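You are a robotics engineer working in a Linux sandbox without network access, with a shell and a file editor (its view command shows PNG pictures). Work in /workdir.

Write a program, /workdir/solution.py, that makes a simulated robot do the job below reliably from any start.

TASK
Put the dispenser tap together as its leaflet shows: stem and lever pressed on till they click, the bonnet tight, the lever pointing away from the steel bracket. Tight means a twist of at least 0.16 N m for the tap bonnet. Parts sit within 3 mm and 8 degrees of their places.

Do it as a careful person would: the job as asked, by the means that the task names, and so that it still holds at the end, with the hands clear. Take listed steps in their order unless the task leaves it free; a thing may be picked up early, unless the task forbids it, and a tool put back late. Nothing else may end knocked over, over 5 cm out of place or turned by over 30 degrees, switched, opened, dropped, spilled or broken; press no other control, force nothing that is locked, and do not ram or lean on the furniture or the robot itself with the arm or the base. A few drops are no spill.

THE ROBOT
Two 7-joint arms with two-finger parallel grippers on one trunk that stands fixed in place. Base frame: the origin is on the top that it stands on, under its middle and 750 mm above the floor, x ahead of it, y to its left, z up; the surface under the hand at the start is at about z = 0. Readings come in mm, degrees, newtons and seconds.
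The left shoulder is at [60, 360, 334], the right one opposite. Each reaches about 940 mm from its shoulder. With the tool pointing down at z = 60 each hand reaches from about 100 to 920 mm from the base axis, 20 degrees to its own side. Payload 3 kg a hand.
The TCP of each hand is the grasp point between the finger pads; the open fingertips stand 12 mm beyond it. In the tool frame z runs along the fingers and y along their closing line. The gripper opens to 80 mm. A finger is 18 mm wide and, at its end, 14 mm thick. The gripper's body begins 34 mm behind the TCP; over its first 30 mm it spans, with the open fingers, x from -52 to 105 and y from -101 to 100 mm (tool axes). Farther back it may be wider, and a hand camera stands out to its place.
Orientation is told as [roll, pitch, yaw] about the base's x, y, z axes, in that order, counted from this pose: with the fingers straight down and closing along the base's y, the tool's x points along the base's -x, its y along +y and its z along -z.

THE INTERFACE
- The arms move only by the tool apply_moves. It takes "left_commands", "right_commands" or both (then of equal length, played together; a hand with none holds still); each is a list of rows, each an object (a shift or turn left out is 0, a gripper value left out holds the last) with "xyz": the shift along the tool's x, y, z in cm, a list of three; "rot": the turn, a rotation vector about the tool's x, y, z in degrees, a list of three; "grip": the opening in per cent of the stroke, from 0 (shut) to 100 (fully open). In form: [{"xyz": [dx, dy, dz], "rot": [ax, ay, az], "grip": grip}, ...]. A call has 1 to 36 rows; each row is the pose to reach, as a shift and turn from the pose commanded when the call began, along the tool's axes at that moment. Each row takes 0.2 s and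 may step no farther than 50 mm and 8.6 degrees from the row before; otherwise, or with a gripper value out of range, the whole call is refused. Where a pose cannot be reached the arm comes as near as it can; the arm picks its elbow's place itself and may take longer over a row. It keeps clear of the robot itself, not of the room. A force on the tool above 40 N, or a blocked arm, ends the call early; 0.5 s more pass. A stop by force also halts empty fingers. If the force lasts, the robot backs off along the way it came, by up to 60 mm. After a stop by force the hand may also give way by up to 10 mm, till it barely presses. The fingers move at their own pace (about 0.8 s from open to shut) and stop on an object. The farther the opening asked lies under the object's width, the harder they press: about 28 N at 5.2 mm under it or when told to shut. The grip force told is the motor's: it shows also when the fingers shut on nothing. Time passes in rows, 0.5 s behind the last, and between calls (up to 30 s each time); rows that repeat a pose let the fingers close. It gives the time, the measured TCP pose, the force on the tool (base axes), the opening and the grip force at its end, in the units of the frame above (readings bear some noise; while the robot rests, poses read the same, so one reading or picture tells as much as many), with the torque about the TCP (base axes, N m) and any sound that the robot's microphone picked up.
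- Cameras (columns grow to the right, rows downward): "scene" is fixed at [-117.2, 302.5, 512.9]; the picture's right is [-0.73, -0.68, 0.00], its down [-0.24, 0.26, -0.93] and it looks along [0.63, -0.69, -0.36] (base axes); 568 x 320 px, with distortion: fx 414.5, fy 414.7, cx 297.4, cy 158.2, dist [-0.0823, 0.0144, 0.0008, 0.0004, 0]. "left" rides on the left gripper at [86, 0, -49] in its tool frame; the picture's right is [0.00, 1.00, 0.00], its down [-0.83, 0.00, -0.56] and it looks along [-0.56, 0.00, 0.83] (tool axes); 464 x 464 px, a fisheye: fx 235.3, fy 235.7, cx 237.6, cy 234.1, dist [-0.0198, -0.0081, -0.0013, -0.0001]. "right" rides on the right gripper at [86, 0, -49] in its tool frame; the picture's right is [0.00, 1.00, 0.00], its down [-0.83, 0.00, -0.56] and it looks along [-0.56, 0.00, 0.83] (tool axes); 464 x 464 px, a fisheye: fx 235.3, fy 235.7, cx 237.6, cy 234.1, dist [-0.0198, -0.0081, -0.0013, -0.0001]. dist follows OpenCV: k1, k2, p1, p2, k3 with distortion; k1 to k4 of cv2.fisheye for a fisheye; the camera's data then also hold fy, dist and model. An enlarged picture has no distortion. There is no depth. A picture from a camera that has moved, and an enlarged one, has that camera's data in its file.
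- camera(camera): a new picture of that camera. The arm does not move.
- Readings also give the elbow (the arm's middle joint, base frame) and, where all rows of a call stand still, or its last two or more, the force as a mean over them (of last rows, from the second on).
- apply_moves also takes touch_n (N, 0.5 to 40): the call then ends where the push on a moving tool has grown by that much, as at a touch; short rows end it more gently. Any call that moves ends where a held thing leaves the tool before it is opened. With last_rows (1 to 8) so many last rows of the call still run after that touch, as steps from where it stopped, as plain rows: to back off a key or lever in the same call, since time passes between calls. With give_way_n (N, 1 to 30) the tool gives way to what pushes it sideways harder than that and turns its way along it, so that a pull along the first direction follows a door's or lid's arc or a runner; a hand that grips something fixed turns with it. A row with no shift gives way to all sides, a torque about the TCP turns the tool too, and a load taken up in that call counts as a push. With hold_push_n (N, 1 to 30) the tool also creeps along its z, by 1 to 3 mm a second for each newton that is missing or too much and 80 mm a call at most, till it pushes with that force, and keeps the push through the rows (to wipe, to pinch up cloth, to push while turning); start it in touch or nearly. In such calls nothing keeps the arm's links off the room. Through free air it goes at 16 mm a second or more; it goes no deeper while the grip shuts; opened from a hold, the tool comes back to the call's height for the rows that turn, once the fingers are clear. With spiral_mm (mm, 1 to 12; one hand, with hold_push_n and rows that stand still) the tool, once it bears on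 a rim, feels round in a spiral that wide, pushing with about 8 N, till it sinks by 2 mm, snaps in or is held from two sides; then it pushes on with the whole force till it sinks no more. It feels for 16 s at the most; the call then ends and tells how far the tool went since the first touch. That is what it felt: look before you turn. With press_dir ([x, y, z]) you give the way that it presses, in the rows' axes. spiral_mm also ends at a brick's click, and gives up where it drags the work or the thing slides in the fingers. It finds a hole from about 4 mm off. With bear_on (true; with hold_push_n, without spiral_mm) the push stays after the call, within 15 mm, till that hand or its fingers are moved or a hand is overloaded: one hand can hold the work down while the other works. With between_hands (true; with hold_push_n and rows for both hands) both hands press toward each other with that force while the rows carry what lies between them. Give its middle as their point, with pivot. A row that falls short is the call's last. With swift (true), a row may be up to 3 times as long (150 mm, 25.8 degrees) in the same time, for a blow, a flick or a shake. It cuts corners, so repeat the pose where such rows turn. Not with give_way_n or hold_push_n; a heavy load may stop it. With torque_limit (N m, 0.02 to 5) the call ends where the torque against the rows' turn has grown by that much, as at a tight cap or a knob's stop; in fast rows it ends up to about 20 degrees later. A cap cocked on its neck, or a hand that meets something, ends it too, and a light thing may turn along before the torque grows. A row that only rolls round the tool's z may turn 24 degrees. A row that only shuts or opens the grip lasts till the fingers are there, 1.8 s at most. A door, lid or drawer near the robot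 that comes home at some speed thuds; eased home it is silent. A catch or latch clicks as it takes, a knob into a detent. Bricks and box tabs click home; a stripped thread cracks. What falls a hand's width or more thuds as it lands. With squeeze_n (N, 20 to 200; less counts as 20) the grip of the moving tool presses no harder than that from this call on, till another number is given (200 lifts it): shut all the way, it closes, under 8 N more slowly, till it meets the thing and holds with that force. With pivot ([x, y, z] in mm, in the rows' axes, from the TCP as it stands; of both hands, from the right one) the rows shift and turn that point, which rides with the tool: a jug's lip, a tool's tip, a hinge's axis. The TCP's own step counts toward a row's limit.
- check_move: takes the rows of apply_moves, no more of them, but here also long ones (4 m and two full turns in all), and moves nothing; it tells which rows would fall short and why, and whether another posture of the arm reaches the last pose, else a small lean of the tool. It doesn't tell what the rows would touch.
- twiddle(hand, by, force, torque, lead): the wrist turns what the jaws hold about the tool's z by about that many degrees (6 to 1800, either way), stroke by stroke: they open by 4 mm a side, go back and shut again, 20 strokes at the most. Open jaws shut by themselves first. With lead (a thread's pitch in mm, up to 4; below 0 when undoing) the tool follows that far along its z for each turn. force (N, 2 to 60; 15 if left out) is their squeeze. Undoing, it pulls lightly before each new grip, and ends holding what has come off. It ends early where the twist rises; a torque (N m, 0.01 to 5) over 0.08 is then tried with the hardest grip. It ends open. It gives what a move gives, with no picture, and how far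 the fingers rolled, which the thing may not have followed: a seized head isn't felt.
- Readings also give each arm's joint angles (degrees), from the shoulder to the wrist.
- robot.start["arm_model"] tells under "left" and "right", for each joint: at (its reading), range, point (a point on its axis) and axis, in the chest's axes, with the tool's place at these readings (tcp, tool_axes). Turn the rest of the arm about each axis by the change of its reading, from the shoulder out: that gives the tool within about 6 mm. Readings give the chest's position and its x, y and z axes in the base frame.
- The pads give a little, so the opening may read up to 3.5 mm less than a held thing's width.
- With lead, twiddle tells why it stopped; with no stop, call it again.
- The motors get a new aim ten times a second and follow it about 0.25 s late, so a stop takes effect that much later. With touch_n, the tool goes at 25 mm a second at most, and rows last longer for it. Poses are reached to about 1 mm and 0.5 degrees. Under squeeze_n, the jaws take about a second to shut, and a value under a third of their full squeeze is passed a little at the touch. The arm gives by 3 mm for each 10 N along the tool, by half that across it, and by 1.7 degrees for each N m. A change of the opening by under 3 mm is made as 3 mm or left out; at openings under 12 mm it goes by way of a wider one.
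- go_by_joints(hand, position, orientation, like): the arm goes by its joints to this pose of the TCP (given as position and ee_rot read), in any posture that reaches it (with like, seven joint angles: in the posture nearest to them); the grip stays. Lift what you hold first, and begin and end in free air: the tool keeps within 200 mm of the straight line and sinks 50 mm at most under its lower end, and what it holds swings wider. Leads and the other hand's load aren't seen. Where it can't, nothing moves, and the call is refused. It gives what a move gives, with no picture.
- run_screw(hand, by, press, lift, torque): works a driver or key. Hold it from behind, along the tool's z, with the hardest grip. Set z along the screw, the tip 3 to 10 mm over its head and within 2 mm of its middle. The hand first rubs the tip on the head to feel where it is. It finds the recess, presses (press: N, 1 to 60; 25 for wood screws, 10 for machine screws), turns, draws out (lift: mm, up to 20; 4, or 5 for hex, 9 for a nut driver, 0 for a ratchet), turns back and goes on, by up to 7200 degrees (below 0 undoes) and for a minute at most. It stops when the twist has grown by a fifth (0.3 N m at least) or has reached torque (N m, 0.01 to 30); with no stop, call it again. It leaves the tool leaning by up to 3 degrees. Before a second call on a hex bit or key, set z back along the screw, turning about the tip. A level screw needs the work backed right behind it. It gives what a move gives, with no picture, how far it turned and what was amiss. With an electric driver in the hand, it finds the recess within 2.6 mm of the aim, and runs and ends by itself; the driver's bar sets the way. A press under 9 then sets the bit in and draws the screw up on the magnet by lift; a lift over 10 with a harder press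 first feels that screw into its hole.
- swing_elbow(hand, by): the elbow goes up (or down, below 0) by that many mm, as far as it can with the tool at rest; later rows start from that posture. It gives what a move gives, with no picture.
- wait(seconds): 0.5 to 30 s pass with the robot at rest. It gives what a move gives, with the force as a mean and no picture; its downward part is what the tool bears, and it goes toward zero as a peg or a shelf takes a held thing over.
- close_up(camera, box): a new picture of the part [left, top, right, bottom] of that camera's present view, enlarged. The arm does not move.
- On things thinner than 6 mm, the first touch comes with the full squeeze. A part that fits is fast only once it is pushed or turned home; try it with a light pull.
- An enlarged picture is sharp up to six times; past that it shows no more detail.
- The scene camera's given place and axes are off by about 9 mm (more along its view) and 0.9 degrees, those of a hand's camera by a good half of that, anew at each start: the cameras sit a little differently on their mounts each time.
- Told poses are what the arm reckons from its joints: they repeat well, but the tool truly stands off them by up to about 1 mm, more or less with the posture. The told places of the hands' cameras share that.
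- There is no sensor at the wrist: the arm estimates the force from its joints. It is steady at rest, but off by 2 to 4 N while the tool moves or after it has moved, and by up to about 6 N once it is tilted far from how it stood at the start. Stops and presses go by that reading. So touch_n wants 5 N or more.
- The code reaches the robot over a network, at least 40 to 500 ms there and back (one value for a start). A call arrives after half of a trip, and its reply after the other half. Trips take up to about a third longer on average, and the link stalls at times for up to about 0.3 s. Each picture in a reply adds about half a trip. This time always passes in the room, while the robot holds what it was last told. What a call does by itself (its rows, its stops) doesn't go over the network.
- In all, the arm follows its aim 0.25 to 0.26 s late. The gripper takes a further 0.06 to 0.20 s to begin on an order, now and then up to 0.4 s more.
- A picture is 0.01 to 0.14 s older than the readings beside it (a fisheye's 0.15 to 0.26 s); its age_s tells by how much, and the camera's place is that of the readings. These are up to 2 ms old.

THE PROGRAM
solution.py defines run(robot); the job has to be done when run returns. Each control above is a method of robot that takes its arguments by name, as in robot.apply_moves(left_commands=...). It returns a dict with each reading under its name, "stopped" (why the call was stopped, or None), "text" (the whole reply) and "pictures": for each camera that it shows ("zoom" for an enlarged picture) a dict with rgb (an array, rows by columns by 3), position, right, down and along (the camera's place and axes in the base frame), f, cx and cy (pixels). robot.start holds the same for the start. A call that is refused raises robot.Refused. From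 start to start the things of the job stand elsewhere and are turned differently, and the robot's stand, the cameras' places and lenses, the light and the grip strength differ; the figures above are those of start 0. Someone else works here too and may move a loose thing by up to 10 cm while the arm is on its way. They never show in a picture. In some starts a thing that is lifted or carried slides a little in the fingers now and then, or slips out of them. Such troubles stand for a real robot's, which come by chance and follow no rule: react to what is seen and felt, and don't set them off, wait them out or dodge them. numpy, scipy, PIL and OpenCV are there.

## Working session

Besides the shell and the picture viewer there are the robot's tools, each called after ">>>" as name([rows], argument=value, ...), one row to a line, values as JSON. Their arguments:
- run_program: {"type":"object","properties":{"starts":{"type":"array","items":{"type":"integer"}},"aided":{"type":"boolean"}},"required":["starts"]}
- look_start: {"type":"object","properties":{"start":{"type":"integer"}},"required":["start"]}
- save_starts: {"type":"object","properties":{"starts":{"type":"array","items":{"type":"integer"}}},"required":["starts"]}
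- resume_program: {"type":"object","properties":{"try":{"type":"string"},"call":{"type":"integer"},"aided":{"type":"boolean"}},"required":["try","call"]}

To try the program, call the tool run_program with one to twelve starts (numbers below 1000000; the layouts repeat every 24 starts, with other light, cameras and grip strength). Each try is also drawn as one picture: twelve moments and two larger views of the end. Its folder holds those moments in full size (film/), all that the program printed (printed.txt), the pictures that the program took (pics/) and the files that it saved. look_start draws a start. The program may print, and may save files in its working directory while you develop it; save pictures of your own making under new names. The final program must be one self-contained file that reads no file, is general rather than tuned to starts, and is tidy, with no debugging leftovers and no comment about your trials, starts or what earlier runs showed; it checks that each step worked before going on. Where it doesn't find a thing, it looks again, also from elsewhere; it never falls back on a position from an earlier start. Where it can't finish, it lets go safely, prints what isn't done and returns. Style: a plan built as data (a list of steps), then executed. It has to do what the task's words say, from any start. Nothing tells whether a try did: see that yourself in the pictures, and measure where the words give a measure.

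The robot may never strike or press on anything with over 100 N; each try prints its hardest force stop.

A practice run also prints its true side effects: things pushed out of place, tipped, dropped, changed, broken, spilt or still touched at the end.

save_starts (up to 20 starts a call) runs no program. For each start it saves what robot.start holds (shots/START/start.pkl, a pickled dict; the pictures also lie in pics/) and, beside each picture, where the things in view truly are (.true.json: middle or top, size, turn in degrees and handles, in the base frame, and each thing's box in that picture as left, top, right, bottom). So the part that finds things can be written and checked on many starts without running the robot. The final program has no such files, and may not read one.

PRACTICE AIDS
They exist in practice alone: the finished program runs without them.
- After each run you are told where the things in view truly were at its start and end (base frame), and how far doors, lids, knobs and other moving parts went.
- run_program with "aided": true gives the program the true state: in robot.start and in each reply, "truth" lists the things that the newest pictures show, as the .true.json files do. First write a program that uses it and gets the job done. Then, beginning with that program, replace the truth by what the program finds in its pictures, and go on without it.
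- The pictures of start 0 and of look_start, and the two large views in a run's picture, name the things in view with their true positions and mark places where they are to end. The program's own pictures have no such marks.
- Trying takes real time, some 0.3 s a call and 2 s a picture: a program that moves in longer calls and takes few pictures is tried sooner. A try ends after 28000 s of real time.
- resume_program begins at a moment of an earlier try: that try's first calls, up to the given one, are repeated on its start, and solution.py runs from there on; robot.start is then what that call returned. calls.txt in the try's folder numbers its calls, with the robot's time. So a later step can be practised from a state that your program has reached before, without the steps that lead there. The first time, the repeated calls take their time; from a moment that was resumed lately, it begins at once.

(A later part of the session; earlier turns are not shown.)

```bash
cd /workdir && cat src/i_survey.py src/l_job.py
```

```text
# ---------------------------------------------------------------- surveying the table

# Where the camera stands, what it looks at, and how it is turned.
STATIONS = ((((290, -240, 400), (330, -340, 0), 25), ((270, -350, 400), (330, -440, 0), -20),
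             ((450, -380, 400), (340, -400, 0), 0)),
            (((370, -170, 400), (330, -240, 0), 10), ((240, -300, 410), (340, -330, 0), 0),
             ((380, -375, 400), (330, -460, 0), -8)))
TILES, TILE_HALF = list(itertools.product((-0.62, 0, 0.62), (-0.35, 0.27))), 0.36
# Maps of the table have one cell to the millimetre, rows along x and columns along y.
MAP_CORNER, MAP_SIZE = np.array([60, -820]), (600, 940)
COARSE_MAP = np.dstack(np.mgrid[:MAP_SIZE[0]:5, :MAP_SIZE[1]:5, :1][..., 0]) + np.r_[MAP_CORNER, 0.0]


def enlarged(coarse):
    """A map of every fifth cell, drawn out to all cells."""
    return cv2.warpAffine(coarse.astype(np.float32), 5 * np.eye(2, 3), MAP_SIZE[::-1], borderMode=cv2.BORDER_REPLICATE)


def cell_of(points):
    return np.round(np.asarray(points)[..., :2] - MAP_CORNER).astype(int)


class Station:
    """The pictures from one standpoint, and the map of the table that they give.

    colours are logarithms, zero for the table's middle tone.
    """

    def __init__(self, wide, tiles):
        self.wide, self.tiles = wide, tiles
        pixels = wide.project(COARSE_MAP)
        coarse = sample(wide.rgb, pixels) + 1.0
        total, weight = sample(wide.rgb, enlarged(pixels)).astype(np.float32) / 10, np.full(MAP_SIZE, 0.1, np.float32)
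        for tile in tiles:
            pixels, inside = tile.project(COARSE_MAP), tile.frames(COARSE_MAP)
            if inside.sum() > 100:
                gain = np.median(coarse[inside] / (sample(tile.rgb, pixels)[inside] + 1.0), axis=0)
                pixels = enlarged(np.clip(pixels, -500, 1000))
                share = np.clip(np.minimum(pixels, len(tile.rgb) - 1 - pixels).min(2), 0, 40)
                total += sample(tile.rgb, pixels) * share[..., None] * gain.astype(np.float32)
                weight += share
        shown = wide.shows(COARSE_MAP.reshape(-1, 3)).reshape(COARSE_MAP.shape[:2])
        self.shown = enlarged(ndimage.binary_erosion(shown, iterations=3, border_value=1)) > 0.99
        sharp = np.log(total / weight[..., None] + 8)
        self.colours = cv2.GaussianBlur(sharp, (0, 0), 1)
        self.texture = np.clip(abs((sharp - self.colours).mean(2)) / 0.06 - 0.3, 0, 1)
        self.colours -= np.median(self.colours[self.shown & (weight > 1)], axis=0)
        slope = np.linalg.norm([cv2.Sobel(self.colours, cv2.CV_32F, *d) / 8 for d in ((1, 0), (0, 1))], axis=(0, 3))
        self.edges = np.clip(slope / 0.04 - 0.5, 0, 1)
        self.open = self.shown.copy()

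    def shadow(self, points, height=0.0):
        """Where the points show on the map of the level at that height."""
        eye = self.wide.eye
        return eye + (points - eye) * (eye[2] - height) / np.maximum(eye[2] - points[:, 2:], 30)

    def cover(self, clouds, frame, border):
        """The cells of the map that convex solids hide."""
        mask = np.zeros(MAP_SIZE, np.uint8)
        for cloud in clouds:
            cells = cell_of(self.shadow(carry(frame, cloud)))[:, ::-1]
            cv2.fillConvexPoly(mask, cv2.convexHull(cells.astype(np.int32)), 1)
        return cv2.dilate(mask, cv2.getStructuringElement(cv2.MORPH_ELLIPSE, (2 * border + 1,) * 2)) > 0

    def block(self, clouds, frame, border):
        self.open &= ~self.cover(clouds, frame, border)

    def mute(self, model, frame):
        """Weakens a known thing's edges in the map."""
        mask = np.zeros(MAP_SIZE, np.uint8)
        for row, column in cell_of(self.shadow(carry(frame, model.seen(self.wide, frame)[0]))):
            cv2.circle(mask, (int(column), int(row)), 3, 1, -1)
        self.texture[mask > 0] *= 0.5

    def cue(self, part):
        """Where the map has the look of the part."""
        red, green, blue = np.moveaxis(self.colours, 2, 0)
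        if part is CUP:
            return red - green > 0.4
        if part is LEVER:
            return blue - red > 0.6
        grey = abs(red - blue) < 0.3
        if part is STEM:
            around = cv2.morphologyEx(green, cv2.MORPH_CLOSE, np.ones((25, 25), np.uint8))
            return np.clip((around - green) / 0.4 - 0.5, 0, 1) * grey * cv2.blur(self.edges, (9, 9))
        if part is BONNET:
            around = cv2.morphologyEx(blue, cv2.MORPH_OPEN, np.ones((51, 51), np.uint8))
            return np.clip((blue - around) / 0.3 - 0.5, 0, 1) * grey * (cv2.blur(self.edges, (15, 15)) > 0.1)
        return self.texture

    def tiles_of(self, points):
        return [tile for tile in self.tiles if tile.frames(points).any()]

    def best_tile(self, point):
        return min(self.tiles, key=lambda tile: abs(tile.project(point) - len(tile.rgb) / 2).max())


def blend(maps, masks):
    """The mean of one map from each station, over those that see a cell; what only one sees counts half."""
    return (np.array(maps) * masks).sum(0) / np.maximum(np.sum(masks, axis=0), 2)


def best_line(evidence, slopes, length):
    """The best stretch of that length nearly along the map's rows: mean evidence, middle cell, slope."""
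    rows, columns = evidence.shape
    best = []
    for slope in slopes:
        shear = np.array([[1, 0, 0], [slope, 1, -slope * columns / 2]])
        sheared = cv2.warpAffine(evidence.astype(np.float32), shear, (columns, rows),
                                 flags=cv2.INTER_LINEAR | cv2.WARP_INVERSE_MAP)
        means = cv2.blur(sheared, (length, 1), borderType=cv2.BORDER_CONSTANT)
        row, column = np.unravel_index(means.argmax(), means.shape)
        best.append((means.max(), np.array([row + slope * (column - columns / 2), column]), slope))
    return max(best, key=lambda line: line[0])


def find_wall(stations):
    """The pose of the wall on the right: origin on its foot, y into the room."""
    def dark_line(station):
        grey = cv2.GaussianBlur(station.colours.mean(2), (0, 0), sigmaX=1, sigmaY=4)
        return np.clip((np.roll(grey, 6, 1) + np.roll(grey, -6, 1) - 2 * grey) / 0.12, 0, 1)

    evidence = blend([dark_line(s) for s in stations], [s.shown for s in stations])
    past_the_arm = int(SHOULDER[1] - 100 - MAP_CORNER[1])
    strength, cell, slope = best_line(evidence[:, :past_the_arm].T, np.arange(-0.2, 0.2, 0.005), 400)
    if strength < 0.35:
        raise Failed("the wall's foot is not to be seen")
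    return pose([*(cell[::-1] + MAP_CORNER), 0], turn(Z * np.degrees(np.arctan(slope))))


def find_leaflet(stations):
    """The pose of the leaflet that stands behind the work."""
    def brightening(station):
        grey = cv2.GaussianBlur(station.colours[..., 0], (0, 0), sigmaX=4, sigmaY=1)
        return np.clip((np.roll(grey, -2, 0) - np.maximum(np.roll(grey, 2, 0), np.roll(grey, 5, 0))) / 0.12, 0, 1)

    evidence = blend([brightening(s) for s in stations], [s.shown for s in stations])
    evidence[:300] = 0
    strength, cell, slope = best_line(evidence, np.arange(-0.5, 0.5, 0.008), 420)
    if strength < 0.25:
        raise Failed("the leaflet's foot is not to be seen")
    frame = pose([*(cell + MAP_CORNER), 0], turn(-Z * np.degrees(np.arctan(slope))))
    views = [s.wide for s in stations]
    frame, = search(LEAFLET, views, [frame], np.outer(np.arange(-40, 41, 2), frame[:3, 1]), 2.5, 1)
    return fit(LEAFLET, views, frame, springs(2, 10, 0.1, 0.1, 0.1, 0.5), [6, 4, 3])[0]


def peaks(cue, count, apart, least):
    """Places on the table where a map is highest."""
    cue, found = cue.copy(), []
    while len(found) < count and cue.max() > least:
        cell = np.unravel_index(cue.argmax(), cue.shape)
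        found.append(np.r_[cell + MAP_CORNER, 0.0])
        cv2.circle(cue, (int(cell[1]), int(cell[0])), apart, 0, -1)
    return found


def wood_patches(stations):
    """The corners of a rectangle round each wooden thing."""
    warm = [s.colours[..., :2].mean(2) - s.colours[..., 2] > 0.25 for s in stations]
    warmth = blend(warm, [s.shown for s in stations])
    wood = cv2.morphologyEx((warmth > 0.45).astype(np.uint8), cv2.MORPH_OPEN, np.ones((9, 9), np.uint8))
    outlines = cv2.findContours(wood, cv2.RETR_EXTERNAL, cv2.CHAIN_APPROX_SIMPLE)[0]
    return [np.c_[cv2.boxPoints(cv2.minAreaRect(o))[:, ::-1] + MAP_CORNER, np.zeros(4)]
            for o in outlines if cv2.contourArea(o) > 2500]


def fit_board(stations, corners):
    """The pose of the parts board in a wooden patch, and the share of its edges that fits."""
    long = max(corners[1] - corners[0], corners[2] - corners[1], key=np.linalg.norm)
    views = [tile for s in stations for tile in s.tiles_of(np.vstack([corners, corners.mean(0)]))]
    guesses = [pose(corners.mean(0), turn(Z * (yaw_of(long) + by))) for by in (-6, 0, 6)]
    stiffness = springs(9, 9, 2, 0.5, 0.5, 5)
    frame, _ = fit(BOARD, views, search(BOARD, views, guesses, grid(24, 3), 3, 1)[0], stiffness, [6, 4, 2])
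    return max((fit(BOARD, views, spun(frame, side), stiffness, [2, 1.5, 1]) for side in (0, 180)), key=last)


def calibrate(mount, tap, tap_views, pad_views):
    """Refines the camera's mount and the tap's pose together, from pictures of the tap and of the fingers."""
    def through(view, thing):
        return view.camera @ inverse(view.tool @ thing[0]) @ thing[1]

    sightings = [(v, TAP, lambda m, t, v=v: through(v, (m, t))) for v in tap_views]
    sightings += [(v, Pads(), lambda m, t, v=v: through(v, (m, v.tool))) for v in pad_views]
    level_tap = pose(tap[:3, 3] * (1, 1, 0), turn(Z * yaw_of(tap[:3, 0])))
    stiffness = springs(9, 9, 9, 0.7, 0.7, 0.7, 9, 9, 0.3, 0.05, 0.05, 3)
    return adjust(sightings, [mount, tap], stiffness, [3, 2, 1.5, 1, 1, 0.7, 0.5], [mount, level_tap])[0]


def fit_part(part, views, guess, reach, tilt):
    """Fits a lying part, letting its slant change by about tilt degrees, and its height if there are several views."""
    stiffness = springs(9, 9, max(tilt / 3, 0.15) if len(views) > 1 else 0.1, tilt, tilt, 30)
    return fit(part.shape, views, guess, stiffness, [reach, 2, 1.3, 1, 0.7, 0.7], part.middle)


def or_leaning(part, views, frame, support, enough):
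    """The fit of a part at rest or, where that is not good enough, that of a leaning one if it is clearly better."""
    if support > enough:
        return frame, support
    sight = unit(carry(frame, part.middle) - views[0].eye)
    starts = [shifted(frame, by * sight) for by in ((0,) if len(views) > 1 else (0, 2, -2, -4, -6))]
    fits = [fit_part(part, views, fit_part(part, views, start, 4, 30)[0], 2, 30) for start in starts]
    fits = [(f, s - part.doubt) for f, s in fits if carry(f, part.skin)[:, 2].min() > -2.5]
    return max([(frame, support), *fits], key=last)


def locate_resting(part, views, place, levels, up):
    """The likeliest pose of a part that lies near the place with that side up, and how well it fits."""
    guesses = [frame for level in levels for frame in part.resting(up, range(0, 360, 12), (*place[:2], level))]
    guesses = search(part.shape, views, guesses, grid(15, 1.5), 1.5, 4)
    return or_leaning(part, views, *max((fit_part(part, views, g, 3, 0.2) for g in guesses), key=last), part.sure)


def locate_any(part, views, place, levels):
    """The same for a part that has fallen over or leans on something."""
    heights = np.arange(0, levels[-1] - levels[0] + 8, 3.5)
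    slants = [np.eye(3)] if part.round else [turn(Z * roll) for roll in range(0, 360, 20)]
    guesses = [part.lying(turn(Z * yaw) @ turn(Y * tilt) @ slant, (*place[:2], levels[0]))
               for tilt in range(0, 181, 18) for slant in slants
               for yaw in np.linspace(0, 360, int(20 * np.sin(np.radians(tilt))) + 1, endpoint=False)]
    guesses = search(part.shape, views, guesses, grid(12.5, 2.5, heights), 2.5, 90)
    guesses = search(part.shape, views, guesses, grid(2.4, 1.2, (-2.4, -1.2, 0, 1.2, 2.4)), 1.2, 10)
    frame, support = max((fit_part(part, views, g, 5, 15) for g in guesses), key=last)
    found = [locate_resting(part, views, place, levels, up) for up in part.rests]
    return max([found[0], (frame, support - part.doubt)] + [(f, s - part.doubt / 2) for f, s in found[1:]], key=last)


def locate_closely(part, view, frame, levels):
    """The pose of a lying part in a close picture; unless it fits very well as expected, other ways are tried."""
    middle = carry(frame, part.middle)
    guesses = [pivoted(frame, middle, turn(by * Z)) for by in (0, -8, 8, -16, 16)]
    guesses = [frame] + search(part.shape, [view], guesses, grid(8, 1), 1, 2)
    found, support = max((fit_part(part, [view], g, 2, 0.3) for g in guesses), key=last)
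    if support > part.sure + 0.2:
        return found, support
    others = [locate_resting(part, [view], middle, levels, up) for up in part.rests]
    others = [(f, s) for f, s in others if s > max(support + 0.06, part.sure + 0.05)]
    return or_leaning(part, [view], *max([(found, support), *others], key=last), part.sure + 0.2)


def fit_held(part, view, guess, grip, lifted):
    """The pose of a part between the fingers, and how well it fits.

    One picture tells little of distance. So, if it has moved at all, a lifted part is taken to have slid downward,
    and one that was just gripped along the table or upward; either may have swivelled. Other distances are tried last.
    """
    closing = view.tool[:3, 1]
    point, down = carry(guess, grip.point), unit(closing * closing[2] - Z)
    sight, shape = unit(point - view.eye), part.squeezed(closing @ guess[:3, :3], view.opening)

    def attempt(start, way):
        swivel = np.linalg.norm(difference(guess, start)[3:])
        moved = np.linalg.norm(carry(start, grip.point) - point) + swivel / 3
        outer = np.kron(np.eye(2), np.c_[np.cross(closing, way), closing, way])
        stiffness = outer @ springs(0.5 + moved / 4, 1, 3, part.sway, part.sway, part.sway) @ outer.T
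        stiffness[:3, :3] += np.outer(sight, sight) / (0.35 + moved / 4) ** 2
        frame, support = fit(shape, [view], start, stiffness, [2, 1.3, 1, 0.7, 0.5, 0.5], grip.point)
        doubt = 0.03 * (moved > 0.1) + moved / 100 + 0.012 * (swivel > 1) / part.sway
        return part.unspun(frame, guess), support - doubt

    ways = [down] if lifted else [down, np.cross(closing, down)]
    swivels = [turn(by * closing) for by in range(-36, 37, 3) if lifted or abs(by) < 10]
    swivels += [turn(by * (guess[:3, 2] if lifted else Z)) for by in range(-24, 25, 4) if not part.round]
    swivelled, starts = [pivoted(guess, point, axes) for axes in swivels], [(guess, np.cross(closing, sight))]
    for way, (frames, keep) in itertools.product(ways, (([guess], 1), (swivelled, 4))):
        slides = np.outer(np.arange(-8, 12, 0.5), way)
        starts += [(start, way) for start in search(shape, [view], frames, slides, 0.6, keep)]
    best = max(itertools.starmap(attempt, starts), key=last)
    if best[1] < part.sure + 0.1 and part.crisp:
        best = max([best] + [attempt(shifted(best[0], by * sight), down) for by in (-6, -4, -2, 2, 4, 6)], key=last)
    return best


def cup_signs(view, tap):
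    """Whether the cup's red shows in the body's mouth, and whether it is home: a dark hole in it and the rim bare."""
    def tones(points):
        return sample(colours, view.project(carry(tap, points))[None])[0]

    colours = np.log(cv2.GaussianBlur(view.rgb.astype(np.float32), (0, 0), 1.5) + 8)
    eye, top = carry(inverse(tap), view.eye), CUP.seat + CUP.top
    face = lathe((6.5, top), (8.5, top))
    in_mouth = face + (eye - face) * (RIM - top) / (eye[2] - top)
    face = tones(face[np.linalg.norm(in_mouth[:, :2], axis=1) < 10])
    hole, rim = tones(lathe((1, top), (2.5, top))), tones(lathe((12.5, RIM), (13, RIM)))
    least_red, most_red = np.percentile(rim[:, 0] - rim[:, 1], (20, 85))
    red = np.median(face[:, 0] - face[:, 1]) > least_red + 0.25
    darker = np.median(face[:, 0]) - np.percentile(hole[:, 0], 20)
    return red, red and darker > 0.25 and most_red < least_red + 0.2


def fit_in_tap(part, views, tap):
    """The pose of a part that should sit in the tap, or None if it does not show there.

    The cup's edges are dim in the bore, so it is known by its colour.
    """
    red, home = cup_signs(views[-1], tap) if part is CUP else (True, False)
    if home or not red:
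        return shifted(spun(tap, 180), part.seat * Z) if home else None
    heights = np.arange(part.seat - 1, part.landing + 1.1, 0.5)
    guess, = search(part.shape, views, [spun(tap, 180)], grid(part.play, 0.8, heights), 0.7, 1)
    tight, loose = springs(0.3, 0.3, 3, 1, 1, 10), springs(2, 2, 5, 9, 9, 20)
    straight, support = fit(part.shape, views, guess, tight, [1.5, 1, 0.7, 0.5, 0.5], part.middle)
    if support > 0.66:
        return straight
    middle = carry(guess, part.middle)
    starts = [pivoted(guess, middle, turn(by * heading(yaw))) for by in (0, 9, 18, 28) for yaw in range(0, 360, 45)]
    starts += [spun(guess, by) for by in range(10, 360, 10) if not part.round]
    starts = search(part.shape, views, starts, grid(4.5, 1.5, np.arange(0, part.brink - part.seat, 1.5)), 1.5, 4)
    fits = [fit(part.shape, views, start, loose, [2, 1.3, 1, 0.7, 0.5], part.middle) for start in starts]
    askew, askew_support = max(fits, key=last)
    if askew_support > max(0.63, support + 0.12):
        return askew
    return straight if support > 0.48 else None


class World:
    """What stands on the table: the obstacles, the poses of the loose parts and the heights of those in the tap."""

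    def __init__(self):
        self.tap, self.board, self.fixed, self.places, self.seated = None, None, [], {}, {}
        self.missed, self.taken_from = ({part: [] for part in PARTS} for _ in range(2))

    def read_room(self, stations):
        """Finds the wall and the leaflet, behind which all counts as wall too; gives the wooden patches before them."""
        wall, leaflet = find_wall(stations), find_leaflet(stations)
        self.fixed = [Solid([box((-400, 1400), (-1400, 900), (-200, 0))], margin=0.8),
                      Solid([box((-900, 900), (-300, 0), (0, 1500))], wall, 1.5),
                      Solid([LEAFLET_BULK], leaflet, 3), Solid([TRUNK]), Solid([FOOT]), Solid([LEFT_ARM]),
                      Solid([box((carry(leaflet, LEAFLET_BULK)[:, 0].max(), 1400), (-1400, 900), (0, 1500))])]
        for station in stations:
            station.block([LEAFLET_BULK], leaflet, 8)
            station.block([box((-900, 900), (-900, 0), [0])], wall, 5)
            station.block([lathe((90, 0), (75, 250)) + SHOULDER * (1, 1, 0), TRUNK], np.eye(4), 12)
        return wood_patches(stations)

    def find_tap(self, stations):
        """The pose of the tap's body on its bracket, and the pictures that show it."""
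        woods = [np.vstack([corners, corners + 25 * Z]) for corners in self.read_room(stations)]
        busy = blend([s.edges for s in stations], [s.open & ~s.cover(woods, np.eye(4), 10) for s in stations])
        busy = cv2.GaussianBlur(busy, (0, 0), 18)
        for place in peaks(busy, 4, 60, 0.02):
            views = [s.best_tile(place + 30 * Z) for s in stations]
            guesses = [pose(place, turn(Z * yaw)) for yaw in range(0, 360, 10)]
            guesses = search(TAP, views, guesses, grid(42, 3), 3, 3)
            fits = [fit(TAP, views, guess, springs(9, 9, 3, 0.3, 0.3, 9), [5, 3, 2, 1.5, 1]) for guess in guesses]
            frame, support = max(fits, key=last)
            if support > 0.3:
                return frame, [tile for s in stations for tile in s.tiles_of(carry(frame, TAP.points))]
        raise Failed("the tap's body is not to be seen")

    def read(self, stations):
        """Finds all that can have moved."""
        boards = [(None, 0.35)]
        for corners in self.read_room(stations):
            if corners[:, 1].min() < self.tap[1, 3] + 60:
                boards.append(fit_board(stations, corners))
                continue
            self.fixed.append(Solid(OTHER_KIT, pose(corners.min(0)), 5))
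            for station in stations:
                station.block(OTHER_KIT, pose(corners.min(0)), 6)
        self.board = max(boards, key=last)[0]
        if self.board is not None:
            self.fixed.append(Solid([BOARD.clouds[0], *PEGS], self.board, 0.8))
        self.read_parts(stations)

    def levels(self, place):
        """The heights that a part near that place may lie on."""
        if self.board is None:
            return [0.0]
        outside = (abs(carry(inverse(self.board), place)) - BOARD.points.max(0))[:2].max()
        return [level for level, possible in ((0.0, outside > -22), (BOARD_TOP, outside < 22)) if possible]

    def parts(self, but=None):
        frames = {**self.places, **{part: self.in_tap(height) for part, height in self.seated.items()}}
        return [(part, frame) for part, frame in frames.items() if part is not but]

    def blockers(self, but=None):
        things = [(TAP, self.tap), (NUT, self.tap), (BOARD, self.board)]
        things += [(part.shape, frame) for part, frame in self.parts(but)]
        return [(shape, frame) for shape, frame in things if frame is not None]

    def solids(self, but=None):
        tap = [] if self.tap is None else [Solid(TAP_BULK, self.tap, 1.5)]
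        return self.fixed + tap + [Solid(part.bulk, frame, 1) for part, frame in self.parts(but)]

    def in_tap(self, height):
        """A part's pose on the tap's axis; its x, the lever's paddle, points away from the bracket."""
        return spun(shifted(self.tap, height * Z), 180)

    def read_parts(self, stations):
        """Finds as many of the loose parts as it can, the most striking first."""
        self.places = {}
        for station in stations:
            station.block(TAP_BULK[:4], self.tap, 3)
            station.mute(TAP, self.tap)
            for part, frame in self.parts():
                station.block(part.bulk, frame, 4)
            if self.board is not None:
                station.mute(BOARD, self.board)
        for part in (LEVER, CUP, STEM, BONNET, SPRING):
            frame = None if part in self.seated else self.find(part, stations)
            if frame is not None:
                self.places[part] = frame
                for station in stations:
                    station.block(part.bulk, frame, 4)

    def find(self, part, stations):
        """The part's pose, or None. Places where a close look has missed it are tried last."""
        def misses(match):
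            return sum(np.linalg.norm((match[1] - other)[:2]) < 20 for other in self.missed[part])

        cue = blend([s.cue(part) for s in stations], [s.open for s in stations])
        cue = cv2.GaussianBlur(cue, (0, 0), part.radius / 2)
        eye = np.mean([s.wide.eye for s in stations], axis=0)
        places = [place + (eye - place) * (np.mean(self.levels(place)) + 9) / eye[2]
                  for place in peaks(cue, 4, int(part.radius) + 8, max(0.6 * cue.max(), 0.05))]
        for usual, place in sorted(itertools.product((True, False), places), key=misses):
            views = [s.best_tile(place) for s in stations]
            for view in views:
                view.blockers[1:] = self.blockers()
            frame, support = (locate_resting(part, views, place, self.levels(place), part.rests[0]) if usual
                              else locate_any(part, views, place, self.levels(place)))
            if support > part.sure - (0 if usual else 0.15):
                return frame
        return None


# ---------------------------------------------------------------- the job

PLAN = (
    ("move the left hand out of the way", Worker.park_left_hand),
    ("find the tap and its parts", Worker.first_survey),
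    ("put the seal cup into the body", Worker.put_in, CUP),
    ("put the stem into the seal cup", Worker.put_in, STEM),
    ("press the stem till it clicks", Worker.press_home, STEM),
    ("put the spring over the stem", Worker.put_in, SPRING),
    ("put the bonnet on the body", Worker.put_in, BONNET),
    ("screw the bonnet tight", Worker.screw_down, BONNET),
    ("put the lever on the stem, pointing away from the bracket", Worker.put_in, LEVER),
    ("press the lever till it clicks", Worker.press_home, LEVER),
)
LAST_STEP = ("take the hand away", Worker.withdraw)
ATTEMPTS = 14


def carry_out(worker, aim, action, *things):
    """Tries a step till it works or the attempts are spent; tells which. No trouble ends the program."""
    for _ in range(ATTEMPTS):
        try:
            action(worker, *things)
            return True
        except Exception as trouble:
            print(f"While trying to {aim}: {trouble}")
    return False


def run(robot):
    worker = Worker(robot)
    left = list(itertools.dropwhile(lambda step: carry_out(worker, *step), PLAN))
    if not carry_out(worker, *LAST_STEP):
        left.append(LAST_STEP)
    print("Not done: " + "; ".join(step[0] for step in left) if left else "The tap is assembled.")
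```

```bash
cd /workdir && cat src/k_hand.py; cat dbg.py mk.sh; ls runs/054_start190; ls runs/054_start190/pics | tail -40
```

```text
# ---------------------------------------------------------------- looking, picking and placing

# Anything may lie on the table, so the hand travels above this.
CLUTTER = Solid([box((-400, 1400), (-1400, 900), (-200, 28))])
# Where to try for a hole that was missed: along the camera's line of sight, and across it.
HOPS = ((0, 0), (1.5, 0), (-1.5, 0), (3, 0), (-3, 0), (0.8, 1.4), (-0.8, -1.4), (0.8, -1.4), (-0.8, 1.4))
TOUCH, PRESS_HELD, PRESS_ON_TOP = 4.5, 24, 28
THREAD_PITCH, STROKE, TIGHT = 1.5, 120, 0.16


class Worker:
    """The right arm with its camera, its picture of the table and what it holds."""

    def __init__(self, robot):
        self.robot, self.arm, self.world = robot, Arm(robot), World()
        self.eye = Eye(robot, self.arm)
        self.part, self.grip, self.taken_upright, self.reach = None, None, None, None
        self.spoilt, self.doubted, self.clicked, self.maybe_in_tap = [], [], set(), set()
        self.stations, self.tap_sightings, self.chance = itertools.cycle(STATIONS), 0, np.random.default_rng(0)

    # -- getting about

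    def planner(self, part):
        return Planner(self.world, part, self.arm.joints, self.spoilt)

    def held(self):
        """The pose of the part in the hand."""
        return self.arm.tool @ inverse(self.grip.tool)

    def check_hold(self):
        part, grip = self.part, self.grip
        if part is None:
            return
        low, high = (3, 80) if grip.rough else (max(grip.width - 4.5 - (part.soft or 0), 3), grip.width + 2.5)
        if self.arm.squeeze < 1 or not low < self.arm.opening < high:
            self.part = None
            raise Failed(f"the {part.name} is not in the fingers")

    def rise(self):
        """Takes the hand back up the way that it came down."""
        reach, self.reach = self.reach, None
        for _ in range(0 if reach is None else 3):
            left = reach.hover - reach.height_of(self.arm.tool)
            if left > 4:
                self.arm.move(nudged(self.arm.tool, reach.way * left), 6)

    def travel(self, joints, opening=None):
        """Takes the arm to a posture by a way that is clear, and plans anew if it strays from that."""
        self.rise()
        self.check_hold()
        arm = self.arm
        if opening is not None:
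            arm.open(opening)
        load = np.zeros((0, 3)) if self.part is None else carry(inverse(self.grip.tool), self.part.skin)
        for _ in range(6):
            for posture in route(self.world.solids() + [CLUTTER], arm.joints, joints, arm.opening, load, self.chance):
                try:
                    arm.take_posture(posture)
                finally:
                    self.check_hold()
                if posture is joints:
                    return
                if abs(arm.joints - posture).max() > 15:
                    break
        raise Failed("the arm does not keep to its way")

    def come_over(self, reach):
        """Brings the hand to where the reach begins; a reach that it cannot get to stays spoilt."""
        if reach is None:
            raise Failed("the hand has no room to work there")
        self.spoilt.append(reach.goal)
        self.travel(reach.joints, reach.opening if self.part is None else None)
        self.arm.move(reach.above(reach.hover))
        self.reach = reach
        self.spoilt.pop()

    def let_go(self):
        self.arm.open(max(self.reach.opening, self.arm.opening + 6))
        self.part = None
        self.rise()

    def park_left_hand(self):
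        reply = self.robot.wait(seconds=0.5)
        way = tool_axes(*reply["left_ee_rot"])[2] * (LEFT_PARKING[2] - reply["left_position"][2]) / 10
        self.robot.apply_moves(left_commands=[{"xyz": (way * share).tolist()} for share in np.linspace(0.125, 1, 8)])
        reply = self.robot.go_by_joints(hand="left", position=list(LEFT_PARKING), orientation=[0, 0, 0])
        if np.linalg.norm(np.subtract(reply["left_position"], LEFT_PARKING)) > 30:
            raise Failed("the left hand did not get there")

    # -- looking

    def stand_at(self, station):
        found = postures(aimed(*station))
        found = found[(abs(found[:, 0]) < 90) & (abs(found[:, 2]) < 90)]
        joints = found[abs(link_frames(found)[:, 3, 1, 3] - SHOULDER[1] - 20).argmin()]
        self.travel(joints) if self.world.fixed else self.arm.take_posture(joints)

    def pictures_from(self, station):
        self.stand_at(station)
        return self.eye.wide(), [self.eye.patch(middle, TILE_HALF) for middle in TILES]

    def pads_view(self):
        side = self.arm.opening / 2 + 10
        return self.eye.close(carry(self.arm.tool, box((-9, 9), (-side, side), (-6, 12))), 6)

    def first_survey(self):
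        """Finds the tap and, with its help, the true seat of the camera; then all else."""
        def mapped():
            for view in pads + [view for wide, tiles in pictures for view in [wide, *tiles]]:
                view.set_mount(self.eye.mount)
            return [Station(*p) for p in pictures]

        pads, pictures = [], []
        for opening in (30, 80):
            self.arm.open(opening)
            pads.append(self.pads_view())
        for station in next(self.stations):
            pictures.append(self.pictures_from(station))
            pads.append(self.pads_view())
        if self.eye.place_by_pads(pads) < 0.35:
            raise Failed("the fingers do not show as they should")
        self.eye.mount, self.world.tap = calibrate(self.eye.mount, *self.world.find_tap(mapped()), pads)
        self.world.read(mapped())

    def seek(self, part):
        """Surveys the table anew, from one set of standpoints after another, till the part's place is known."""
        for _ in STATIONS:
            if part not in self.world.places:
                self.rise()
                self.arm.open(80)
                self.world.read([Station(*self.pictures_from(station)) for station in next(self.stations)])
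        if part not in self.world.places:
            self.maybe_in_tap.add(part)
            raise Failed(f"the {part.name} is not to be seen")

    def view_of(self, points, border, but):
        view = self.eye.close(points, border)
        view.blockers += self.world.blockers(but)
        return view

    def look_closely(self, part):
        """Corrects a lying part's pose by a close picture, unless it is hidden; forgets the pose if it is not there."""
        frame = self.world.places.pop(part)
        middle, points = carry(frame, part.middle), carry(frame, part.skin)
        view = self.view_of(points, 14, part)
        if view.shows(points).mean() > 0.4:
            found, support = locate_closely(part, view, frame, self.world.levels(middle))
            if support < 0.48:
                self.world.missed[part].append(middle)
                raise Failed(f"the {part.name} is not where it was")
            frame = part.unspun(found, frame)
        self.world.places[part] = frame

    def look_at_held(self, lifted=True):
        """Measures how the part sits in the fingers; gives how far that is from what was thought, and the picture.

        If a lifted part cannot be made out, its grip counts as a rough one, so that it is laid down and taken anew.
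        """
        part, tool, before = self.part, self.arm.tool, self.held()
        points = carry(before, part.skin)
        if np.linalg.norm(before[:2, 3] - self.world.tap[:2, 3]) < 15 and before[2, 3] < part.brink + 12:
            points = np.vstack([points, carry(self.world.tap, lathe((14, 55), (14, RIM)))])
        view = self.view_of(points, 10, part)
        frame, support = fit_held(part, view, before, self.grip, lifted)
        seen = support > part.sure - 0.15
        frame = frame if seen else before
        self.grip = self.grip.like(inverse(frame) @ tool)
        view.blockers = [view.blockers[0], (part.shape, frame)]
        if lifted and not seen and self.grip.firm and self.doubted.count(part) < 2:
            self.doubted.append(part)
            self.grip.firm, self.grip.rough = False, True
            return np.inf, view
        return abs(difference(before, frame) / (1, 1, 1, 2, 2, 2)).max(), view

    def tap_in(self, view):
        """The tap's pose as this close picture has it; the mean of all such becomes the pose to go by."""
        world = self.world
        view.blockers += [(part.shape, frame) for part, frame in world.parts()]
        frame, support = fit(TAP, [view], world.tap, springs(1, 1, 0.3, 0.02, 0.02, 0.1), [2.5, 2, 1.3, 1, 0.7, 0.5])
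        if support < 0.3:
            return world.tap
        self.tap_sightings += 1
        world.tap = shifted(world.tap, (frame - world.tap)[:3, 3] / (self.tap_sightings + 0.5))
        return frame

    def look_in_tap(self, part):
        """The part's height in the tap, or None if it is not seen to sit straight there from either of two sides."""
        world, tap, views = self.world, self.world.tap, []
        world.places.pop(part, None)
        self.maybe_in_tap.add(part)
        planner = Planner(world, part, self.arm.joints, [])
        for _ in range(2):
            world.seated[part] = part.landing
            try:
                self.come_over(planner.from_above(max(part.brink, part.landing + part.top) + 4, 50)[1])
                planner.spoilt += [spun(self.reach.goal, by) for by in range(-60, 61, 15)]
                view = self.eye.close(carry(tap, lathe((16, 55), (16, 100), (16 if part.round else 42, 100))), 6)
                view.set_mount(inverse(view.tool) @ tap @ inverse(self.tap_in(view)) @ view.camera)
            finally:
                del world.seated[part]
            view.blockers[1:] = [(BORE, tap)] + [(other.shape, frame) for other, frame in world.parts()]
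            views.append(view)
            frame = fit_in_tap(part, views, tap)
            if frame is not None:
                off = difference(part.unspun(spun(tap, 180), frame), frame)
                straight = max(abs(off[:2])) < 2.5 + part.play / 2 and max(abs(off[3:])) < 6
                if straight and off[2] < part.landing + 2 + part.play:
                    world.seated[part] = off[2]
                    return off[2]
        self.maybe_in_tap.discard(part)
        if frame is not None:
            world.places[part] = frame
        return None

    # -- handling the parts

    def pick_up(self, part):
        """Comes down on the part, following it by close pictures, grips it and lifts it."""
        arm, world = self.arm, self.world
        self.seek(part)
        world.taken_from[part].append(world.places[part])
        plan = self.planner(part).best_pick(world.places[part])[1]
        if plan is None:
            del world.places[part]
            raise Failed(f"the hand has no room round the {part.name}")
        planned, grip, reach = plan
        world.places[part], goal = planned, reach.goal
        self.come_over(reach)
        for lower in (False, True):
            if lower:
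                arm.move(reach.above(22))
            self.look_closely(part)
            middle, change = carry(planned, part.middle), difference(planned, world.places[part])
            shift = carry(world.places[part], part.middle) - middle
            if np.linalg.norm(shift) > 4 or np.linalg.norm(change[3:]) > 9:
                return
            reach.goal = shifted(pivoted(goal, middle, turn(Z * change[5])), shift)
        frame = world.places.pop(part)
        self.clicked.discard(part)
        self.spoilt.append(reach.goal)
        if not arm.approach(reach.goal) and reach.height_of(arm.tool) > 2.5:
            raise Failed(f"a finger met something beside the {part.name}")
        arm.open(0 if part.soft is None else grip.width - part.soft)
        point, closing = carry(frame, grip.point), arm.tool[:3, 1]
        frame = pivoted(frame, point, swing((frame @ grip.tool)[:3, 1], closing))
        frame = shifted(frame, closing * ((arm.tool[:3, 3] - point) @ closing))
        self.part, self.grip, self.taken_upright = part, grip.like(inverse(frame) @ arm.tool), arm.tool[2, :3]
        try:
            self.check_hold()
        except Failed:
            arm.open(reach.opening)
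            raise
        self.look_at_held(lifted=False)
        self.rise()
        self.check_hold()
        self.spoilt.pop()

    def lay_down(self, plan):
        """Sets the held part down as planned or, with no plan, in a roomy place as it was taken."""
        part = self.part
        plan = plan or self.planner(part).putting_back(self.grip, self.taken_upright)[1]
        self.come_over(plan)
        self.look_at_held()
        self.arm.move(plan.above(22))
        self.check_hold()
        lowest = carry(plan.goal @ inverse(self.grip.tool), part.skin)[:, 2].min()
        self.arm.approach(shifted(plan.goal, Z * max(0.5 - lowest, -1)))
        self.check_hold()
        self.world.places[part] = settled(part, self.held())
        self.let_go()

    def bring(self, part):
        """Brings the part over the tap in a grip that lets it go in, laying it down to grip it anew where need be."""
        for _ in range(12):
            if self.part is None:
                self.pick_up(part)
                continue
            planner = self.planner(part)
            cost, reach = planner.fitting(self.grip)
            other_cost, other = NOTHING if cost < FAIR + REGRIP else planner.setting_down(self.grip)
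            if reach is None or other_cost < cost:
                self.lay_down(other)
                continue
            self.come_over(reach)
            if self.look_at_held()[0] < 2:
                return
        raise Failed(f"no good grip on the {part.name} came about")

    def correct_by_touch(self, part, sight):
        """Where a part has come down beside its hole, its height tells how far along the camera's sight it truly is.

        Gives whether its place in the fingers had to be corrected.
        """
        off = 0 if part.shelf is None else self.held()[2, 3] - part.shelf
        if abs(off) < 1.8:
            return False
        way = Z + 40 * sight * sight[2]
        self.grip = self.grip.like(inverse(shifted(self.held(), -off * way / way[2])) @ self.arm.tool)
        return True

    def feel_in(self, part):
        """Lowers the held part into the tap, trying round about if it comes down beside its hole.

        If that fails, its grip counts as a rough one.
        """
        arm, world, hops = self.arm, self.world, list(HOPS)

        def tool_for(height, place):
            return part.unspun(pose(place + height * Z, world.in_tap(0)[:3, :3]), self.held()) @ self.grip.tool

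        lift = (self.reach.goal @ inverse(self.grip.tool))[2, 3] - part.landing
        lift = min(lift + 1.5, part.fall) if lift > 0.5 else 0
        for _ in HOPS:
            along, across = hops.pop(0)
            arm.move(tool_for(part.brink + 14, world.tap[:3, 3]), 6)
            arm.move(tool_for(part.brink + 9, world.tap[:3, 3]))
            self.check_hold()
            moved, view = self.look_at_held()
            if moved > 4:
                raise Failed(f"the {part.name} has slid in the fingers")
            sight = unit(self.held()[:3, 3] - view.eye)
            ahead = unit(sight * (1, 1, 0))
            place = self.tap_in(view)[:3, 3] * (1, 1, 0) + along * ahead + across * np.cross(Z, ahead)
            arm.approach(tool_for(part.brink + 1.5, place), (0.6, 1))
            arm.sink(self.held()[2, 3] - part.landing - lift, TOUCH, 1.5)
            self.check_hold()
            if self.held()[2, 3] < part.entered:
                return
            if self.correct_by_touch(part, sight):
                hops = list(HOPS)
            arm.move(shifted(arm.tool, Z * (part.brink + 5 - self.held()[2, 3])), 4)
        self.grip.firm, self.grip.rough = False, True
        raise Failed(f"the {part.name} does not go in")

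    def press(self, part, force, depth):
        """Pushes down till the part clicks, and a little more; gives the push that was reached."""
        clicks = self.arm.clicks
        push = self.arm.sink(depth, force, 0.8)
        if self.arm.clicks > clicks:
            self.clicked.add(part)
            self.arm.move(shifted(self.arm.aim, -0.5 * Z))
        self.arm.relax()
        return push

    def put_in(self, part):
        if self.part is None and part in self.maybe_in_tap and self.look_in_tap(part) is not None:
            return
        self.bring(part)
        self.maybe_in_tap.add(part)
        clicks = self.arm.clicks
        self.feel_in(part)
        if self.arm.clicks > clicks:
            self.clicked.add(part)
        elif part.clicks:
            self.press(part, PRESS_HELD, 6)
        else:
            self.arm.relax()
        if part.clicks and part not in self.clicked:
            self.look_at_held()
            if self.held()[2, 3] > part.landing + 3 or angle(self.held()[:3, 2], Z) > 7:
                raise Failed(f"the {part.name} does not go down into its place")
        self.let_go()
        if self.look_in_tap(part) is None:
            raise Failed(f"the {part.name} does not sit in the tap")

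    def press_home(self, part):
        """Presses on top of the part with a fingertip, if it has not clicked in the grip."""
        if part in self.clicked:
            return
        if part not in self.world.seated:
            self.put_in(part)
            return self.press_home(part)
        top = part.landing + part.top
        reach = self.planner(part).from_above(top, 0, 7.5)[1]
        self.come_over(reach)
        self.arm.open(0)
        self.arm.approach(reach.above(4))
        push = self.press(part, PRESS_ON_TOP, 9)
        height = self.look_in_tap(part)
        if height is None or part not in self.clicked and (push < PRESS_ON_TOP or height > part.seat + 1):
            raise Failed(f"the {part.name} did not click")

    def roll(self, degrees, lead, **options):
        """Rolls the hand about its axis, following a thread of that pitch; gives how far it got."""
        start = self.arm.tool
        goal = spun(shifted(self.arm.aim, -Z * lead * degrees / 360), degrees)
        self.arm.move(goal, turn_step=12 if lead else 20, **options)
        return -difference(start, self.arm.tool)[5]

    def twist(self, step):
        """Rolls on in small steps; gives the mean twist that the arm reads."""
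        twists = []
        for _ in range(8):
            self.roll(step, 0)
            twists.append(self.arm.torque[2])
        return np.mean(twists[2:])

    def screw_down(self, part):
        """Turns the part, stroke by stroke, till twice in a row the fingers slip on it at a twist that counts as tight.

        What the arm reads with open fingers is taken off the twist.
        """
        arm, world = self.arm, self.world
        if part not in world.seated:
            self.put_in(part)
        height = world.seated[part]
        self.come_over(self.planner(part).turning(height + 3, 46, STROKE)[1])
        start = self.reach.goal
        arm.move(self.reach.above(20))
        if not arm.approach(start):
            raise Failed(f"a finger met something beside the {part.name}")
        stiff, idle = 0, 0.0
        for _ in range(28):
            arm.open(0)
            if abs(arm.opening - 35.5) > 2.5:
                arm.open(self.reach.opening)
                raise Failed(f"the {part.name} is not in the fingers")
            began, turned, twist = arm.tool[:3, 3], 0, -np.inf
            while turned < STROKE - 30 and twist - idle < TIGHT:
                turned += max(self.roll(STROKE - 20 - turned, THREAD_PITCH, torque_limit=0.2), 5)
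                if arm.stopped or height < part.seat + 0.5:
                    twist, turned = self.twist(3), turned + 24
            height = max(height - turned * THREAD_PITCH / 360, part.seat)
            start = pose((*(began + arm.tool[:3, 3])[:2] / 2, height + 15), start[:3, :3])
            arm.open(self.reach.opening)
            if twist > -np.inf:
                idle = self.twist(-3)
            stiff = stiff + 1 if twist - idle > TIGHT + 0.02 else 0
            if stiff == 2:
                height = self.look_in_tap(part)
                if height is None or height > part.seat + 1.1:
                    raise Failed(f"the {part.name} is stiff but not down")
                return
            arm.move(start, turn_step=20)
        self.look_in_tap(part)
        raise Failed(f"the {part.name} does not get tight")

    def withdraw(self):
        """Lays down what is still held and takes the hand up and away."""
        if self.part is not None:
            self.lay_down(None)
        self.stand_at(STATIONS[0][0])


# ================================================================ development overlay
import pickle, time, traceback
np.set_printoptions(suppress=True,linewidth=200,precision=1)
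LOG=open('log.txt','w')
def log(*a): print(*a,file=LOG); LOG.flush()
NCALL=[0]; CROPS=[]; WK=[]
_print=print
def print(*a,file=None): _print(*a,file=LOG) if file or a[0].startswith('While') else _print(*a)
def overlay(view,pairs,label,extra=None):
    im=view.rgb.astype(np.float32); im=(255*np.clip(im/np.percentile(im,99.5),0,1)**0.7).astype(np.uint8)
    for (model,frame),col in zip(pairs,((0,255,0),(255,0,255),(255,255,0))):
        for u in view.project(carry(frame,model.seen(view,frame)[0])):
            cv2.circle(im,(int(round(u[0]*16)),int(round(u[1]*16))),10,col,-1,cv2.LINE_AA,4)
    n=len(CROPS); CROPS.append(n)
    cv2.putText(im,'%d %s'%(n,label),(4,18),0,0.6,(0,0,0),4); cv2.putText(im,'%d %s'%(n,label),(4,18),0,0.6,(255,255,0),1)
    cv2.imwrite('o%03d.jpg'%n,im[...,::-1])
    w=WK[0].world
    pickle.dump(dict(pic={k:v for k,v in view.picture.items()},tool=view.tool,op=view.opening,camera=view.camera,frames=[f for m,f in pairs],label=label,extra=extra,
        tap=w.tap,board=w.board,fixed=[(s.shape.clouds,s.margin) for s in w.fixed],seated={p.name:h for p,h in w.seated.items()},places={p.name:f for p,f in w.places.items()},truth=dict(WK[0].robot.truth)),open('o%03d.pkl'%n,'wb'))
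    return n
class Spy:
    def __init__(s,r): s.r=r; s.start=r.start if 'right' in r.start.get('pictures',{}) else {**r.wait(seconds=0.5),'pictures':r.camera(camera='right')['pictures']}; s.Refused=r.Refused; s.truth={}
    def __getattr__(s,name):
        f=getattr(s.r,name)
        def g(**k):
            try: r=f(**k)
            except s.Refused as e: log('REFUSED',name,str(e)[:300],k.get('like') and np.array(k['like'])); raise
            NCALL[0]+=1
            for t in r.get('truth',[]) or []: s.truth[t['name']]=t
            if name not in('camera','close_up','check_move'):
                o=' '.join('%s=%s'%(a[:3],b) for a,b in k.items() if a not in('right_commands','left_commands','hand','position','orientation','like'))
                x=[l for l in r['text'].split('\n') if l and not l.strip().startswith(('left','right_','chest','clock','truth','right joints allow','stopped','stops so far'))]
                q=np.array(r['right_joint angles']); dev=' dev %.0f'%abs(q-k['like']).max() if k.get('like') else ''
                log('#%d t%.0f'%(NCALL[0],r['clock']),name[:2],len(k.get('right_commands',[])) or '',o,np.array(r['right_position']),str(q.round().astype(int).tolist()).replace(' ','') if name[0]=='g' or r['stopped'] else '','F',np.array(r['right_wrist_force']),r['right_torque'][2],'op',r['right_opening'],round(r['right_grip_force']),dev,('STOP '+r['stopped'].replace('(right hand)','')[:70]) if r['stopped'] else '',' / '.join(x)[:300])
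            return r
        return g
def pz(part,f): return '%s mid %s tilt %.1f az %.0f yaw %.1f'%(part.name,carry(f,part.middle),angle(f[:3,2],Z),yaw_of(f[:3,2]),yaw_of(f[:3,0]))
_TN={'seal cup':'seal cup','stem':'valve stem','spring':'tap spring','bonnet':'tap bonnet','lever':'blue tap lever'}
def tru(part):
    t=WK[0].robot.truth.get(_TN[part.name]); return 'TRUE %s tilt %s'%(t['centre'],t.get('tilt')) if t else ''
_fh=fit_held
def fit_held(part,view,guess,grip,lifted):
    f,s=_fh(part,view,guess,grip,lifted); n=overlay(view,[(part.shape,f)],'held %.2f'%s,(part.name,guess,grip.point,grip.tool,grip.width,lifted))
    a,b=inverse(view.tool)@guess,inverse(view.tool)@f
    log('  o%d held'%n,pz(part,f),'sup %.2f'%s,'point',carry(b,grip.point),'moved',carry(b,grip.point)-carry(a,grip.point),difference(a,b)[3:],tru(part)); return f,s
_ol=locate_closely
def locate_closely(part,view,frame,levels):
    f,s=_ol(part,view,frame,levels)
    log('  o%d look'%overlay(view,[(part.shape,f)],'look %.2f'%s,(part.name,frame)),pz(part,f),'sup %.2f'%s,tru(part))
    return f,s
_fi=fit_in_tap
def fit_in_tap(part,views,tap):
    f=_fi(part,views,tap)
    log('  o%d INTAP'%overlay(views[-1],[] if f is None else [(part.shape,f)],'in',(part.name,)),part.name,*(['None'] if f is None else [(f-tap)[:3,3]+Z*tap[2,3],'tilt %.1f yaw %.1f'%(angle(f[:3,2],Z),yaw_of(f[:3,0])),'sup %.2f'%fit(part.shape,views,f,springs(*[.01]*6),[0.5])[1]]),tru(part)); return f
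_ti=Worker.tap_in
def _tap_in(self,view):
    t=self.world.tap; f=_ti(self,view); log('  tap',f[:3,3],'by',difference(t,f)[:3],'sight',unit(self.world.tap[:3,3]+70*Z-view.eye)); return f
Worker.tap_in=_tap_in
_rd=World.read
def _read(self,st):
    _rd(self,st); log('SURVEY tap',self.tap[:3,3],'board',None if self.board is None else self.board[:3,3],*['\n    '+pz(p,f)+' '+tru(p) for p,f in self.places.items()])
World.read=_read
def pitch_of(g): return round(float(np.degrees(np.arctan2(g.tool[2,0],-g.tool[2,2]))))
_bp=Planner.best_pick
def _best(self,frame):
    t=time.time(); r=_bp(self,frame)
    if r[1] is None: log('PICK NONE',pz(self.part,frame))
    else:
        same,grip,reach=r[1]
        log('PICK',self.part.name,'cost %.0f'%r[0],'point',grip.point,'w',grip.width,'rough'*grip.rough,'pitch',pitch_of(grip),'lean %.0f'%angle(reach.goal[:3,2],-Z),'goal',reach.goal[:3,3],'open %.1f'%reach.opening,'q',reach.joints.round(),'%.0fs'%(time.time()-t))
    return r
Planner.best_pick=_best
def _wrap(name,after=None):
    f=getattr(Worker,name)
    def g(self,*a):
        r=f(self,*a); after(self,r); return r
    def h(self,*a):
        log(name.upper(),'call',NCALL[0]); return f(self,*a)
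    setattr(Worker,name,g if after else h)
for _n in ('lay_down','feel_in','press','let_go'): _wrap(_n)
_wrap('twist',lambda w,r: log('TWIST %.2f'%r))
_sk=Arm.sink
def _sink(self,*a):
    r=_sk(self,*a); w=WK[0]; log('SUNK push %.1f'%r,'' if w.part is None else 'held at %s'%w.held()[:3,3]); return r
Arm.sink=_sink
def _save(w):
    W=w.world
    pickle.dump(dict(mount=w.eye.mount,tap=W.tap,board=W.board,fixed=[(s.shape.clouds,s.margin) for s in W.fixed],places={p.name:f for p,f in W.places.items()},seated={p.name:h for p,h in W.seated.items()},clicked=[p.name for p in w.clicked]),open('state%d.pkl'%NCALL[0],'wb'))
def _load(w,path):
    d=pickle.load(open(path,'rb')); W=w.world; N={p.name:p for p in PARTS}
    w.eye.mount,W.tap,W.board=d['mount'],d['tap'],d['board']; W.fixed=[Solid(c,margin=m) for c,m in d['fixed']]
    W.places={N[k]:f for k,f in d['places'].items()}; W.seated={N[k]:h for k,h in d['seated'].items()}; w.clicked={N[k] for k in d['clicked']}
_co=carry_out
RESUME=None
def carry_out(worker,aim,action,*things):
    if not WK:
        WK.append(worker)
        if RESUME: _load(worker,RESUME[0])
    if RESUME and aim in [s[0] for s in PLAN[:RESUME[1]]]: return True
    log('STEP',aim,'call',NCALL[0],'cpu %.0f'%time.process_time()); _save(worker)
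    def act(w,*t):
        try: return action(w,*t)
        except (Failed,w.robot.Refused): raise
        except Exception: log('CRASH',traceback.format_exc()); raise
    return _co(worker,aim,act,*things)
_run=run
def run(robot):
    try: _run(Spy(robot)); log('END call',NCALL[0],'cpu %.0f'%time.process_time())
    except Exception: log('CRASH',traceback.format_exc()); raise
_ld=Worker.lay_down
def _lay(self,plan):
    if plan is not None:
        f=plan.goal@inverse(self.grip.tool); log('LAYPLAN',pz(self.part,f),'up',f[2,:3].round(2).tolist(),'rest',nearest_rest(self.part,f)[0],'lean %.0f'%angle(plan.goal[:3,2],-Z),'pitch',pitch_of(self.grip),'firm',self.grip.firm,self.grip.rough)
    return _ld(self,plan)
Worker.lay_down=_lay
#!/bin/bash
# mk.sh [extra files]: builds solution.py
cd /workdir; cat src/[a-z]_*.py "$@" > solution.py; python3 -m py_compile solution.py
calls.txt
film
film.png
pics
printed.txt
solution.py
768_zoom.json
768_zoom.png
769_zoom.json
769_zoom.png
770_zoom.json
770_zoom.png
771_zoom.json
771_zoom.png
772_zoom.json
772_zoom.png
775_right.json
775_right.png
776_zoom.json
776_zoom.png
777_zoom.json
777_zoom.png
778_zoom.json
778_zoom.png
779_zoom.json
779_zoom.png
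780_zoom.json
780_zoom.png
781_zoom.json
781_zoom.png
784_right.json
784_right.png
785_zoom.json
785_zoom.png
786_zoom.json
786_zoom.png
787_zoom.json
787_zoom.png
788_zoom.json
788_zoom.png
789_zoom.json
789_zoom.png
790_zoom.json
790_zoom.png
800_zoom.json
800_zoom.png
```

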